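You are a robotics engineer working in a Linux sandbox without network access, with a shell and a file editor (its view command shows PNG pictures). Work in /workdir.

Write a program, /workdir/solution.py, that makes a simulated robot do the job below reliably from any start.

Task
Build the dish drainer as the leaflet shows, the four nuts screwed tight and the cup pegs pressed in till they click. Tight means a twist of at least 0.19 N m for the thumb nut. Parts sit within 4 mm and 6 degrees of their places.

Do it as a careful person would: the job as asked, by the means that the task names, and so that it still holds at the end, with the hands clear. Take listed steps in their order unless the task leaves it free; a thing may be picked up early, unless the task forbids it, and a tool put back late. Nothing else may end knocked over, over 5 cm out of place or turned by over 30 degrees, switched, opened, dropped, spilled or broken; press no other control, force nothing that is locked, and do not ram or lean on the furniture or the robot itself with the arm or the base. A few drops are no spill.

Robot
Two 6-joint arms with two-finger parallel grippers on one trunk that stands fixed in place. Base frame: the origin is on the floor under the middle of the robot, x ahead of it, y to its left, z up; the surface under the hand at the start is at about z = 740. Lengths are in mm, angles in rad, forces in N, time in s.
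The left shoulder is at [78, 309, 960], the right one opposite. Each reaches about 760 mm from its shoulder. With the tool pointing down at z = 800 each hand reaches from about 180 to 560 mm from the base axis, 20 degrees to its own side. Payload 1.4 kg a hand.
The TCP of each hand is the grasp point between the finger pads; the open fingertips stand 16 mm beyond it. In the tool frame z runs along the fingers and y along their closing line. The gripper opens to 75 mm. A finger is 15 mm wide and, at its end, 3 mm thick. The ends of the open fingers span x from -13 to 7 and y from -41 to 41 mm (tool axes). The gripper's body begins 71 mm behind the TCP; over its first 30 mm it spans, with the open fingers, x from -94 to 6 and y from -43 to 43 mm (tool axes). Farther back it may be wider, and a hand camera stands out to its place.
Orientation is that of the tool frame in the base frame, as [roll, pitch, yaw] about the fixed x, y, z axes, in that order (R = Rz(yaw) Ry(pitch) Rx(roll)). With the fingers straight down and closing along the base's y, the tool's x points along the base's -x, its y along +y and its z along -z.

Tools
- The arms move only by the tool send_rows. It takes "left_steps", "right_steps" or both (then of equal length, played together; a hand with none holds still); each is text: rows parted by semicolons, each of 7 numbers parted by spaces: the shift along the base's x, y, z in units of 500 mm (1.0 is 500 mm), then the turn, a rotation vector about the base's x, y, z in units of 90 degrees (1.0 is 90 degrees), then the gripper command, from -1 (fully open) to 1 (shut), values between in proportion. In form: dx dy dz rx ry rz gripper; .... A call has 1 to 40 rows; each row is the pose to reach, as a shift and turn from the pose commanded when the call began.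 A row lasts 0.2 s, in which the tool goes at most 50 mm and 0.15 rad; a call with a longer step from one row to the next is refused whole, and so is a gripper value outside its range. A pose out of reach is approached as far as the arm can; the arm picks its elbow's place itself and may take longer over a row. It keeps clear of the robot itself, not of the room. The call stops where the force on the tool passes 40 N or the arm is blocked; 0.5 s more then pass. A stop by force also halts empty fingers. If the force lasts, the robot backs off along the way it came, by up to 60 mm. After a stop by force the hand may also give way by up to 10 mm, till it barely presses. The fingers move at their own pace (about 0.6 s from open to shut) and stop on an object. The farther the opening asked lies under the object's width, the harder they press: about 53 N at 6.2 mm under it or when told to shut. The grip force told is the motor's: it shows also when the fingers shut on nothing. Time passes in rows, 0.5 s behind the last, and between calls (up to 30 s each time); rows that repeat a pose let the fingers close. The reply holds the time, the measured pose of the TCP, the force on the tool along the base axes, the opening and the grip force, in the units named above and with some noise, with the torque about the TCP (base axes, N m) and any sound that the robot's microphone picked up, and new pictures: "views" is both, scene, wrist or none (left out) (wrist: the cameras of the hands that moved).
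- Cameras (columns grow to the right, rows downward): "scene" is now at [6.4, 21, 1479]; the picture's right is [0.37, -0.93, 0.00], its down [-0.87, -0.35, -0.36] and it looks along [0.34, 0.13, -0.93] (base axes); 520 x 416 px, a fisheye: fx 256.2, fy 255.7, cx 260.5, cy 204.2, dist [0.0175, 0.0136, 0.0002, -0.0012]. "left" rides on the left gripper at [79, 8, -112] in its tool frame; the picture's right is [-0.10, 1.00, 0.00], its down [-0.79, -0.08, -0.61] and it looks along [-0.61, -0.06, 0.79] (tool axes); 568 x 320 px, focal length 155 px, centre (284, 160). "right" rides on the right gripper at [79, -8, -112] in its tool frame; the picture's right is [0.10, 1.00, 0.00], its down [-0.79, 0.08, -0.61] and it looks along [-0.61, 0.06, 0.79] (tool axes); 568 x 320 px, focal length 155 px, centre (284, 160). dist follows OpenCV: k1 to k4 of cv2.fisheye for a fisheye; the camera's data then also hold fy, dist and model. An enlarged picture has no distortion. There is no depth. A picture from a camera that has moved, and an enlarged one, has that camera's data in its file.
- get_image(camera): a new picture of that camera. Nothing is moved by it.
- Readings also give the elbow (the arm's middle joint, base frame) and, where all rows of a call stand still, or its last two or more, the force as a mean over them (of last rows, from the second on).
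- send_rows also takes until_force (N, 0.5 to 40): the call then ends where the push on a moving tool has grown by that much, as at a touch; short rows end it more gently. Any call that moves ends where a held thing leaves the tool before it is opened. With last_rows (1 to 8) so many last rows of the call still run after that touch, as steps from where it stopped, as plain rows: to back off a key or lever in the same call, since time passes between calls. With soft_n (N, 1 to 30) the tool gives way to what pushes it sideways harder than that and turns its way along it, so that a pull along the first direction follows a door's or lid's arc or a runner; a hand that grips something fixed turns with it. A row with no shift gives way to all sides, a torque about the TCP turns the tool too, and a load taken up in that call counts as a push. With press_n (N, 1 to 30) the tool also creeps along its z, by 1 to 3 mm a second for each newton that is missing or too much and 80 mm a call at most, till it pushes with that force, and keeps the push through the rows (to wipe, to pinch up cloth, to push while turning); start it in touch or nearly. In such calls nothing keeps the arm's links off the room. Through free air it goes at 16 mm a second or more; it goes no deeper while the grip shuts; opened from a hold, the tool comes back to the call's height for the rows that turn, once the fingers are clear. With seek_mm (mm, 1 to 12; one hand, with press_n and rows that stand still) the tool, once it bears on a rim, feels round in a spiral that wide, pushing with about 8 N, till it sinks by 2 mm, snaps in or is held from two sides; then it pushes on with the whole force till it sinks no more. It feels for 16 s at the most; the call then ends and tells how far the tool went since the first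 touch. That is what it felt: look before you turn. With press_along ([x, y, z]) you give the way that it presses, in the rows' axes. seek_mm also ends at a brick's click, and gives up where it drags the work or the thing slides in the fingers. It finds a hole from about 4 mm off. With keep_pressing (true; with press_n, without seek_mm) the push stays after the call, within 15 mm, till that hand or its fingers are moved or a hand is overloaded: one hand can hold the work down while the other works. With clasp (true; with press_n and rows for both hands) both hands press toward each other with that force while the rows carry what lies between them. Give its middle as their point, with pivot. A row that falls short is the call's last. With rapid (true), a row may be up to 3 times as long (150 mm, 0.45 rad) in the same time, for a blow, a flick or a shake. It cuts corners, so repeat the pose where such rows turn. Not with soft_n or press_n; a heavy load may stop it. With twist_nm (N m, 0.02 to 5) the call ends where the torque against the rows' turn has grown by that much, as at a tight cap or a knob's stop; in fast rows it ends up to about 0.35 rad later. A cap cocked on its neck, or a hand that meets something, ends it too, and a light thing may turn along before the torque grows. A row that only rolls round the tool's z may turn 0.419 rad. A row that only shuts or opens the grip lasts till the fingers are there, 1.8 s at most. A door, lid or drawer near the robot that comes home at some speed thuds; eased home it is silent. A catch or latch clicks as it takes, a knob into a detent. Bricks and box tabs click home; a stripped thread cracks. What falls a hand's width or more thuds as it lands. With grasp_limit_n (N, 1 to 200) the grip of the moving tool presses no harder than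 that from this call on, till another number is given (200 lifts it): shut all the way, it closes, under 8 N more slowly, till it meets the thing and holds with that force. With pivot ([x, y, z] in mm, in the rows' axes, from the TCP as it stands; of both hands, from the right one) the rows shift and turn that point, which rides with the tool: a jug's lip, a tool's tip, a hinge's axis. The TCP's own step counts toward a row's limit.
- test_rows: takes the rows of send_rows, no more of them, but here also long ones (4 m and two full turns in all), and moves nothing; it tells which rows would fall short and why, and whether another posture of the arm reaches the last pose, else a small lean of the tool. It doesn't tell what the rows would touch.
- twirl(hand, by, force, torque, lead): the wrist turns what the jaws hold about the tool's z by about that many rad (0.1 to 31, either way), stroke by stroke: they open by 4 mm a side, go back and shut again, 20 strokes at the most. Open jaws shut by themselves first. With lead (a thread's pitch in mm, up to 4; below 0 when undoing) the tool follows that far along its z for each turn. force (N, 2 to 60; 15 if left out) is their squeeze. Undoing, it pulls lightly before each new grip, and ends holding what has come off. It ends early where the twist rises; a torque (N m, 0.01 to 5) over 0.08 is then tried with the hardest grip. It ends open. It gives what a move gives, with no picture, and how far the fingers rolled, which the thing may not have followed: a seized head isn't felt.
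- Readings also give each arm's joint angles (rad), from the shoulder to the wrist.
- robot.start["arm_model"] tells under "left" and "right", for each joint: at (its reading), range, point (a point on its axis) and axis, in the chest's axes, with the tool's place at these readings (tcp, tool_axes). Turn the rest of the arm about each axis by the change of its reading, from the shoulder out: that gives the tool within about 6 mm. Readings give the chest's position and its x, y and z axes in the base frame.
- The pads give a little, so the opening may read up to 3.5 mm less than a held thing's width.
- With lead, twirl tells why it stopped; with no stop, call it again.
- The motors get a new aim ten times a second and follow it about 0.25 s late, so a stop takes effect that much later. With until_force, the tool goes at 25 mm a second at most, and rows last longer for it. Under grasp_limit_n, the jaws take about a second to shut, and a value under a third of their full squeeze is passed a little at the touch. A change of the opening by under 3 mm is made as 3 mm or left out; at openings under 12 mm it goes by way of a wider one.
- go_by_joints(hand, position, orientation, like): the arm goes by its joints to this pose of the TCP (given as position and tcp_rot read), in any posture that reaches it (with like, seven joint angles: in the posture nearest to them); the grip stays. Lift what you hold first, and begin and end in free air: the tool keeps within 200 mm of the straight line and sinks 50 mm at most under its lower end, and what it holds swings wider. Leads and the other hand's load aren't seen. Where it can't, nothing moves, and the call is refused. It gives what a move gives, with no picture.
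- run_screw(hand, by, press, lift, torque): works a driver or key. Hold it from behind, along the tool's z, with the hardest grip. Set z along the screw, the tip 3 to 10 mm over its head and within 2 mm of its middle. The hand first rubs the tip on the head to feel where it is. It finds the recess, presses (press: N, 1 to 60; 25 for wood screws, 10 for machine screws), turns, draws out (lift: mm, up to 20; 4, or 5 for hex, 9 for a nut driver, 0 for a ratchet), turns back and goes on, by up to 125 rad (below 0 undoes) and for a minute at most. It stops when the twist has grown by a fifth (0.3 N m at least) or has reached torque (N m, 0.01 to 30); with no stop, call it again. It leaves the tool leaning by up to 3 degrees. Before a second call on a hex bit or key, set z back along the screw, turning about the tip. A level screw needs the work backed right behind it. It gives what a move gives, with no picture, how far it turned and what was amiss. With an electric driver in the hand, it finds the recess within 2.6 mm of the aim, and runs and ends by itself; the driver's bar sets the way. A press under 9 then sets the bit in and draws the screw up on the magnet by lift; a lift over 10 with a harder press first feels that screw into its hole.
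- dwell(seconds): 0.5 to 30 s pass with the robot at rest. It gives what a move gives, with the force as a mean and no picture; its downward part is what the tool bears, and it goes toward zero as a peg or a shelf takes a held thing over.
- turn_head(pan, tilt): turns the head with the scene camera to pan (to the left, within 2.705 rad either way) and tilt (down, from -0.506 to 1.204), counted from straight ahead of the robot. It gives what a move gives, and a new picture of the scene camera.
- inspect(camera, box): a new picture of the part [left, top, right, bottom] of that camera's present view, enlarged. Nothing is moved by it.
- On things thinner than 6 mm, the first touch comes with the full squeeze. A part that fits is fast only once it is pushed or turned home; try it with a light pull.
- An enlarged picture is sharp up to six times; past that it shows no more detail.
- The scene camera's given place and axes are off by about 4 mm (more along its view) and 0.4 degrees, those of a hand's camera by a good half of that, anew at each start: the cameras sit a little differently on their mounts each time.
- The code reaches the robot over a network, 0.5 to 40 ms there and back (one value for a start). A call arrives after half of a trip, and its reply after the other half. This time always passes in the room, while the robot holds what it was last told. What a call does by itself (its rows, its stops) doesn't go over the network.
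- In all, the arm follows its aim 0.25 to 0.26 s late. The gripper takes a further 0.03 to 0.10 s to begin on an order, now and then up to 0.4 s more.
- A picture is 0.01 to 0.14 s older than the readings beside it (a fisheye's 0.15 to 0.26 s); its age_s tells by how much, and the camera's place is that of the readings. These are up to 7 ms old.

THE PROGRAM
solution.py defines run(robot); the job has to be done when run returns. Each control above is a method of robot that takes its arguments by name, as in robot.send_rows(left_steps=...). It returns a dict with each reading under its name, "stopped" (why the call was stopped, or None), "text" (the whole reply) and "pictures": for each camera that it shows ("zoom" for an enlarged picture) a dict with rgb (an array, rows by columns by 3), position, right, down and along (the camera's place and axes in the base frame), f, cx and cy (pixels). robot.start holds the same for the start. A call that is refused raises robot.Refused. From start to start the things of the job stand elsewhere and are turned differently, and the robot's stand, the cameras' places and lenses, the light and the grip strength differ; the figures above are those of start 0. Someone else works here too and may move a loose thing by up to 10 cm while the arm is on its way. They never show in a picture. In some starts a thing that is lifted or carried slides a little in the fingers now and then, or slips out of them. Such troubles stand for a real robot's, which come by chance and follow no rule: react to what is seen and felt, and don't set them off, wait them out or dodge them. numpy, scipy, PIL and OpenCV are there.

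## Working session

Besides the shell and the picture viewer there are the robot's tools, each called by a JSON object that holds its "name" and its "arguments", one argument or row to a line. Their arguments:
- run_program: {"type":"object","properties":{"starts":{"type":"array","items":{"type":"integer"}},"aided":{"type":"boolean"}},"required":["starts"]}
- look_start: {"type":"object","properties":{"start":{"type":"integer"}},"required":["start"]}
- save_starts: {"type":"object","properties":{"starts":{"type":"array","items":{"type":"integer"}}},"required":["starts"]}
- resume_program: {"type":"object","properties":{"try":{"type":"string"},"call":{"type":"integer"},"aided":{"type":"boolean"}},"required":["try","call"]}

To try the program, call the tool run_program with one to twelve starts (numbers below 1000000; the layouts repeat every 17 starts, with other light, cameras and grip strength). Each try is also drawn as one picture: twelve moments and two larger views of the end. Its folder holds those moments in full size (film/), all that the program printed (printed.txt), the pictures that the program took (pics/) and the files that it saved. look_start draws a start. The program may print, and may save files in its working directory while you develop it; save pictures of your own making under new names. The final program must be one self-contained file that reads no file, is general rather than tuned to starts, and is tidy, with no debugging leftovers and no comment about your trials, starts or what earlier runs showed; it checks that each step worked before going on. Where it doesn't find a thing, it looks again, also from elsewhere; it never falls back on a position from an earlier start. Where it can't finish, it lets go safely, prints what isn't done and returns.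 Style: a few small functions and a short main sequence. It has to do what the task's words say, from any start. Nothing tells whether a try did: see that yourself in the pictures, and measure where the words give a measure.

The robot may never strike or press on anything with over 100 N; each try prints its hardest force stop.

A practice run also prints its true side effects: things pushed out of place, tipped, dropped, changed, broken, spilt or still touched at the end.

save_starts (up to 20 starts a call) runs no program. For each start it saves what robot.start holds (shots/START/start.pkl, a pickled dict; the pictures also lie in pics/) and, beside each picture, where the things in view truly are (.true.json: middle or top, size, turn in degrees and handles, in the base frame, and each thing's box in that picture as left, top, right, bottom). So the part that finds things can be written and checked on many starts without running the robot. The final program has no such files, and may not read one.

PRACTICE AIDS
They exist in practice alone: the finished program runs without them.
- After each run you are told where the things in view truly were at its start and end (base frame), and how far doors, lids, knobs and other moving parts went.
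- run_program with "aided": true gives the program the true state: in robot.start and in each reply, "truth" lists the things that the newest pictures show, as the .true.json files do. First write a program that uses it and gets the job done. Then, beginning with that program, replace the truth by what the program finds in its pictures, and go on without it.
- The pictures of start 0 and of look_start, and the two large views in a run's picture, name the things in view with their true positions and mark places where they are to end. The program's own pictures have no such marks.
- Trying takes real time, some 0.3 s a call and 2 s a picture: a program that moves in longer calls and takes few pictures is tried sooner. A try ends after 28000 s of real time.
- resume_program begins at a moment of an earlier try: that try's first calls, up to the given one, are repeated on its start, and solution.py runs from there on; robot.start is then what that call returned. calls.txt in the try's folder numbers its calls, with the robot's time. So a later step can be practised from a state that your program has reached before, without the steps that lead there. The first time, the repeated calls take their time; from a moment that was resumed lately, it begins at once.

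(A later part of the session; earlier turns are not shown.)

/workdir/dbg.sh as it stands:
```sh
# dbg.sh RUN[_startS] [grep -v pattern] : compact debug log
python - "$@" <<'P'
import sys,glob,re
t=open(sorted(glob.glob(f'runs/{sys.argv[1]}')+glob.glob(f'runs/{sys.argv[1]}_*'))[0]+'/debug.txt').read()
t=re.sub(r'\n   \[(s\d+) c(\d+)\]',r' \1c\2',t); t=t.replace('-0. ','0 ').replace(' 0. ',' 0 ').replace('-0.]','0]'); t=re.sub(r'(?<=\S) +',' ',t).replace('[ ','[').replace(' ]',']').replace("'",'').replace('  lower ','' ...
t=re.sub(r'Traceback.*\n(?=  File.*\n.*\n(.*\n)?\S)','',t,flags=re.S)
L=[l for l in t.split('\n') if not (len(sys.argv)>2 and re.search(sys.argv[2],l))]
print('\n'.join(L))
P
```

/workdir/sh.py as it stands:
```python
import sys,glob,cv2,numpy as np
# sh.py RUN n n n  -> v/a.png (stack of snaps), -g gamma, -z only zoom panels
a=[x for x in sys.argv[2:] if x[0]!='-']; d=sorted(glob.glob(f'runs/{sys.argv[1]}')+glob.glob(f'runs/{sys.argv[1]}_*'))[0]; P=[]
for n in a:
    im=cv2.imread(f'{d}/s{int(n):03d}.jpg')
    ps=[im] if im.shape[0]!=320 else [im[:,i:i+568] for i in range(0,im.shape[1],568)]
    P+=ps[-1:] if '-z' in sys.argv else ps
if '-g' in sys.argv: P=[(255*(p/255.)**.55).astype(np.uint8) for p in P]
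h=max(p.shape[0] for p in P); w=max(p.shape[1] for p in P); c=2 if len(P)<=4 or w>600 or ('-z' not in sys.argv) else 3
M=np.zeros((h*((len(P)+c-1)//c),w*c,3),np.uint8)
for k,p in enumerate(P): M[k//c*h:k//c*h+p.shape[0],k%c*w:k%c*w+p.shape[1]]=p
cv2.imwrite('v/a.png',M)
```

View /workdir/v/a.png

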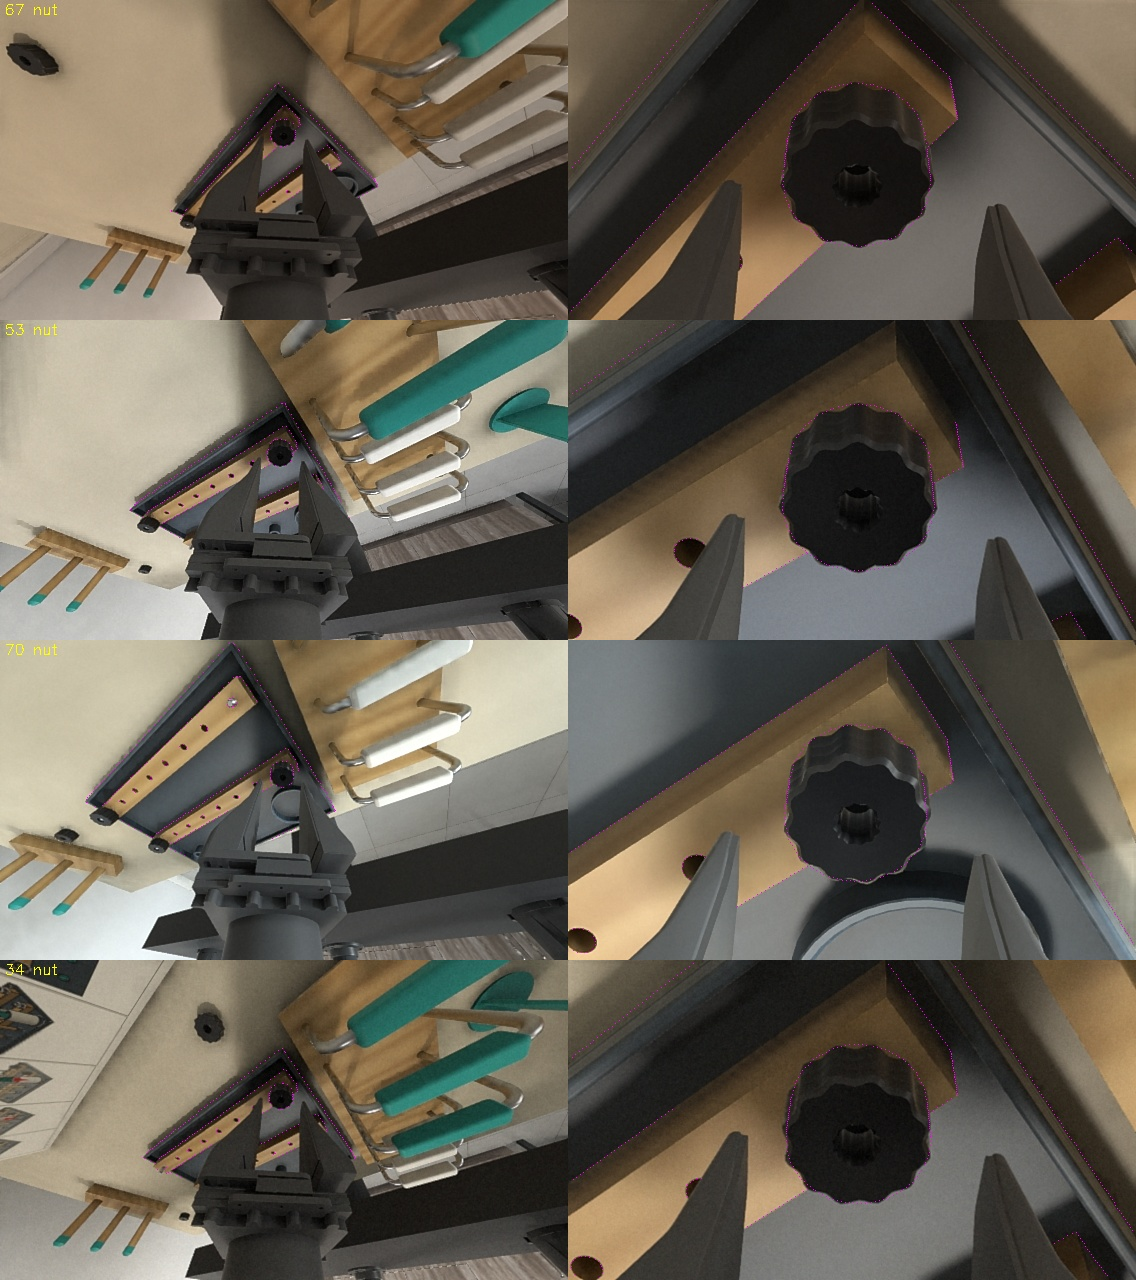

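```bash
cd /workdir && f() { bash dbg.sh $1 | sed 's/ lower//g; s/ rail:\[[^]]*\]//g; s/wrist:\[[^]]*\] //; s/<lambda>, //' | grep -v '^check\|^find' ; }; f 041_start1 | grep -B7 -A1 "SETBACK the tall" | cut -c1-170; echo; f 041_start1 | awk '/CHECKPOINT pot1/,/CHECKPOINT divider /' | grep -v "look\|miss" | cut -c1-150; echo; f 041_start15 | awk '/CHECKPOINT rail2/,/CHECKPOINT rail1/' | cut -c1-170
```

```text
  look {tall hoop: 0.79, base: 0.97, rail: 0.99} base:[-1.4 -0.1 0 0 0 0] tall hoop:[-0.5 0.2 0.1 -2.2 -26.9 13.1] s92c991
CHECKPOINT tall_hoop2 991
plan tall hoop 0.16612792574993218 right [492.1 -334.6 745.] [-51. 38. 8.8]
  look {tall hoop: 0.75, hoop holder: 0.98} hoop holder:[-1.3 -2.3 0 0 0 -7.1] tall hoop:[0.1 0.1 -0.1 -2. -0.5 -1.] s93c996
  look {tall hoop: 0.77, hoop holder: 0.98} hoop holder:[0.2 0.2 0 0 0 2.6] tall hoop:[-0.1 0 -0.1 -1.1 1. 1.6] s94c1000
  there tall hoop [4.5 -0.5 -0.2] [-0.3 0.2 -0.2 -3.4 -0.2 -1.9]
STOPPED stopped in row 7 (right hand): the held thing left the tool; the commanded pose is now the measured one
SETBACK the tall hoop is not in the right hand [build, add_part, carry, take, go, slide, glide, _logged, send] 1006
CHECKPOINT tall_hoop 1020
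--
  look {tall hoop: 0.85, base: 0.98, rail: 0.99} base:[1.1 0.2 0 0 0 0.5] tall hoop:[1. 0.1 0 -0.5 23.4 2.1] s106c1087
CHECKPOINT tall_hoop1 1087
plan tall hoop 0.4230797497037619 right [536.2 -336.7 745.] [-17. 38. 8.8]
  look {tall hoop: 0.85, hoop holder: 0.89} hoop holder:[-2.3 -2.5 0 0 0 -3.5] tall hoop:[0.1 0 0 -0.8 -4. 3.9] s107c1092
  look {tall hoop: 0.81, hoop holder: 0.9} hoop holder:[0.1 0.6 0 0 0 2.4] tall hoop:[0.1 0 0 -0.1 -1.7 2.1] s108c1097
  there tall hoop [-0.8 -0.1 -2.] [-0.1 -0.3 -0.1 3.3 -1.7 0.3]
STOPPED stopped in row 8 (right hand): the held thing left the tool; the commanded pose is now the measured one
SETBACK the tall hoop is not in the right hand [build, add_part, carry, take, go, slide, glide, _logged, send] 1104
CHECKPOINT tall_hoop 1119

CHECKPOINT pot1 1458
plan pot 0.6633890475354989 right [603.6 -414.6 740.] [100. -66. 8.8]
  there pot [0 -0.8 1.4] [-0.6 0.1 -0.3 -0.1 -4.3 4.5]
  lifted pot 54.2 [-0.9 0.2 -2.1]
10.5 0 -0.5; 6.8 0 3.8; 4.9 1 10.9; 4.7 2 12.2; 4.6 3 12.1; 4.3 4 12.5; 4.3 5 12.6; 4.1 6 14.4;
  seated 0 0 [0.4 0.2 7.3 4.5 10.4 9.5]
12.8 0 0.5; 8.6 0 0.2; 4.8 0 1.5; 3.8 1 13.0; 3.7 2 12.2; 3.4 3 16.4;
  seated 0 0 [-0.5 -0.3 9. 0.5 33. 12.8]
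12.4 0 -0.5; 8.7 0 -0.2; 5.2 0 -0.6; 3.3 1 9.3;
  seated 0 0 [-0.1 -0.8 8.8 -1.4 32.1 9.6]
13.3 0 1.0; 9.1 0 -0.8; 5.3 0 0.1; 3.2 1 11.8;
  seated 0 2.5 [0 -0.7 8.6 -2.7 33.5 10.4]
11.7 0 -0.4; 9.8 0 0.5; 9.3 1 6.3; 9.1 2 5.7; 8.9 3 7.5; 8.8 4 7.2; 8.8 5 8.2; 9.0 6 5.7;
  seated 0 -2.5 [0.3 -0.7 11.8 4. -17.6 0]
10.9 0 0.2; 7.8 1 7.8; 7.4 2 11.2; 7.5 3 13.5; 7.5 4 13.2; 7.3 5 13.8; 7.4 6 13.3;
  seated 0 5 [2.5 -0.5 9.8 2.5 -2.6 8.6]
12.4 0 -0.2; 9.6 0 -0.4; 7.9 0 0.2; 5.8 1 6.3; 5.8 2 5.8; 5.5 3 5.9; 5.5 4 8.0; 5.6 5 8.1; 5.5 6 8.4;
  seated 0 -5 [-1. -0.7 10. 5.6 -36.4 -0.8]
SETBACK the pot does not go into its place [build, add_part, carry, give, insert] 1648
14.9 1 8.3; 14.5 2 11.1; 14.7 3 10.6; 14.6 4 11.4; 14.8 5 11.0; 14.8 6 9.1;
  seated 0 0 [0.7 -0.8 15.4 1.4 -15.3 4.5]
13.1 0 -0.7; 8.5 0 -1.2; 4.7 0 -1.1; 1.4 0 0.3; -0.4 0 3.5; -0.9 1 8.4;
  seated 0 0 [-0.8 0.2 -0.7 -3.2 8. 1.3]
CHECKPOINT divider 1708

CHECKPOINT rail2 223
plan rail 0.34058226618369203 left [479. 239.7 740.] [0 78. 8.8]
  look {rail: 0.52} s16c227
  look {rail: 0.72} s17c231
  there rail [-1.2 -0.6 1.2] [0.1 0.1 -0.5 5.9 -1.3 2.9]
  lifted rail 23.5 [-0.4 1.3 -3.2]
  look {rail: 0.66, base: 0.88} pinch:[-0.8 0.1 -0.2 0.3 25.4 0.4] base:[-0.4 -0.2 0 0 0 -1.5] s18c243
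  miss [-1.3 2.1 3. 5.5 32.1 5.3]
  look {rail: 0.67, base: 0.88} pinch:[-1. 0.1 -0.1 0.6 24.7 0.1] base:[-0.2 -0.3 0 0 0 1.] s19c247
  miss [-0.6 -0.3 -0.1 -0.8 7.4 -3.5]
  look {rail: 0.66, base: 0.9} pinch:[-0.8 0.1 -0.2 0.4 25.3 0.1] base:[-0.2 -0.1 0 0 0 0.4] s20c251
  miss [-2.1 1.4 -1.7 3.1 -1.7 0.7]
  look {rail: 0.68, base: 0.9} pinch:[-0.9 0.1 -0.2 0.6 28.3 0.6] base:[-0.2 -0.3 0 0 0 0.4] s21c255
  miss [-1.2 0.1 -1.3 4.8 7. 0]
34.3 0 -0.3; 30.3 0 -3.2; 27.2 0 -0.5; 23.2 0 0.6; 20.9 0 2.6; 18.8 0 3.0; 16.7 0 1.2; 14.6 0 2.3; 13.5 1 4.2; 12.3 2 1.0; 10.9 0 -0.9; 8.8 1 4.0; 8.2 2 1.9; 7.2 3 2.3; 6
  look {rail: 0.68, base: 0.92} pinch:[-0.7 0.1 -0.5 1. -15.4 1.8] base:[0 -0.5 0 0 0 0.1] s22c275
  seated 0 0 [-0.4 -0.5 6.7 7.2 -39.1 -0.9]
  look {rail: 0.68, base: 0.92} pinch:[-1.2 0.1 -0.6 0.6 -3.1 0.5] base:[-0.2 0.1 0 0 0 0.4] s23c278
  miss [-1.8 0.3 1.1 8.3 -23. -1.4]
  look {rail: 0.69, base: 0.94} pinch:[-1.2 0.1 -0.6 0.6 -5.4 0.7] base:[-0.1 -0.1 0 0 0 -0.1] s24c282
  miss [-0.3 -0.1 -0.7 5. 0.3 -3.5]
  look {rail: 0.68, base: 0.94} pinch:[-1.2 0.1 -0.6 0.5 -5.5 0.7] base:[0 -0.3 0 0 0 -0.2] s25c286
  miss [-1. 0.7 -1.5 -1.3 4.5 3.1]
33.4 0 -0.7; 29.3 0 -2.5; 26.1 0 -0.2; 22.6 0 1.4; 18.5 0 -0.3; 15.0 0 0.3; 11.0 0 0.8; 9.1 0 3.1; 6.7 0 2.8; 5.5 1 3.4; 5.8 2 4.1; 5.6 3 4.9; 5.6 4 4.8; 5.4 5 6.2; 5.6 6
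  look {rail: 0.67, base: 0.94} pinch:[-1. 0 -0.9 1.6 -43.3 4.1] base:[0 -0.6 0 0 0 0.5] s26c304
  seated 0 0 [-0.9 -0.7 6.2 -2.2 -36.5 -5.]
  look {rail: 0.67, base: 0.94} pinch:[-1.3 0.1 -1. 0.7 -36.3 1.2] base:[-0.1 0.2 0 0 0 -0.3] s27c307
  miss [-2. 0.2 0.1 2.2 -21.4 -2.3]
  look {rail: 0.67, base: 0.94} pinch:[-1.4 0 -1. 0.9 -34.9 2.1] base:[0.1 -0.1 0 0 0 -0.9] s28c311
  miss [-0.2 0.5 -0.5 4.2 4.2 1.]
  look {rail: 0.68, base: 0.97} pinch:[-1.5 0.1 -0.9 0.9 -34.5 1.1] base:[0 0 0 0 0 0.2] s29c315
  miss [-0.4 -0.1 -0.7 -0.8 1.3 1.7]
31.3 0 -0.3; 26.1 0 -1.7; 21.3 0 -0.4; 16.3 0 1.1; 11.9 0 0.4; 9.3 0 3.0; 6.6 0 2.6; 4.5 1 5.5; 4.8 2 5.1; 4.8 3 5.3; 4.7 4 4.3; 4.7 5 4.6; 4.4 6 4.5;
  look {rail: 0.67, base: 0.98} pinch:[-1.3 0 -1.3 1.6 -70.7 3.5] base:[-0.1 -0.5 0 0 0 1.3] s30c331
  seated 0 0 [-0.7 -0.4 5.4 3.5 -31.5 -3.2]
  look {rail: 0.41, base: 0.95} base:[0.7 1. 0 0 0 -3.8] s31c336
CHECKPOINT rail1 336
```

```bash
cd /workdir && python sh.py 041_start15 16 17 21 30 && cp v/a.png v/b.png; bash dbg.sh 041_start1 | awk '/CHECKPOINT pot1/,/CHECKPOINT divider /' | grep "look" | sed 's/ rail:\[[^]]*\]//g' | cut -c1-150 | sed -n '1,8p;11,12p'
```

```text
  look {pot: 0.98} wrist:[-0.8 0.2 -1.4 -13.2 -4.7 9.1] pot:[0.9 -1.2 0 0 0 0] s159c1466
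  look {pot: 0.92} wrist:[0.3 0 0.2 -2.6 -2.7 0.1] pot:[0.9 0.8 0 0 0 0] s160c1473
  look {pot: 0.77, base: 1.0, rail: 0.95} wrist:[-0.5 -0.3 -0.1 -0.5 -5.5 10.4] pinch:[2.2 0 1.4 0.1 6.5 -0.3] base:[-0.5 0.1 0 0 0 3.] s161c1485
  look {pot: 0.74, base: 1.0, rail: 0.97} wrist:[0.3 -0.3 0.5 -2.9 -0.4 0] pinch:[2.1 0 1.3 0.1 9.8 -0.3] base:[-0.1 0.3 0 0 0 -0.4] s162c1489
  look {pot: 0.75, base: 0.99, rail: 0.96} wrist:[0.2 -0.2 -0.1 -2.8 0.8 -1.7] pinch:[2.3 0 1.4 -0.1 5.2 -0.2] base:[0.1 0.3 0 0 0 -0.3] s163c1493
  look {pot: 0.78, base: 1.0, rail: 0.98} wrist:[-0.3 -0.3 -0.9 -2.8 -0.3 -1.] pinch:[1.1 0 -0.6 0.1 18.9 0.1] base:[0 0.4 0 0 0 -0.3] s164c1504
  look {pot: 0.92, base: 1.0, rail: 0.95} wrist:[0.1 0.1 1. 1.9 2. 0.6] pinch:[4.6 0 3.5 0.3 -37.5 -0.6] base:[-0.3 -0.2 0 0 0 -1.] s165c1507
  look {pot: 0.92, base: 1.0, rail: 0.98} wrist:[-0.3 0.1 0.2 1.7 0.5 1.1] pinch:[4.7 0 3.5 0.5 -37.8 -0.6] base:[-0.3 -0.2 0 0 0 -0.8] s166c1511
  look {pot: 0.92, base: 0.99, rail: 0.96} wrist:[0.2 0.1 0.9 3.4 0.7 -0.7] pinch:[4.5 0 3.5 0.3 -34.6 -0.6] base:[-0.1 -0.2 0 0 0 -0.6] s169c1527
  look {pot: 0.92, base: 1.0, rail: 0.97} wrist:[-0.3 0.1 0.3 2.1 -1.3 3.8] pinch:[4.5 0 3.4 0.4 -34.5 -0.6] base:[-0.3 -0.3 0 0 0 0.4] s170c1531
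```

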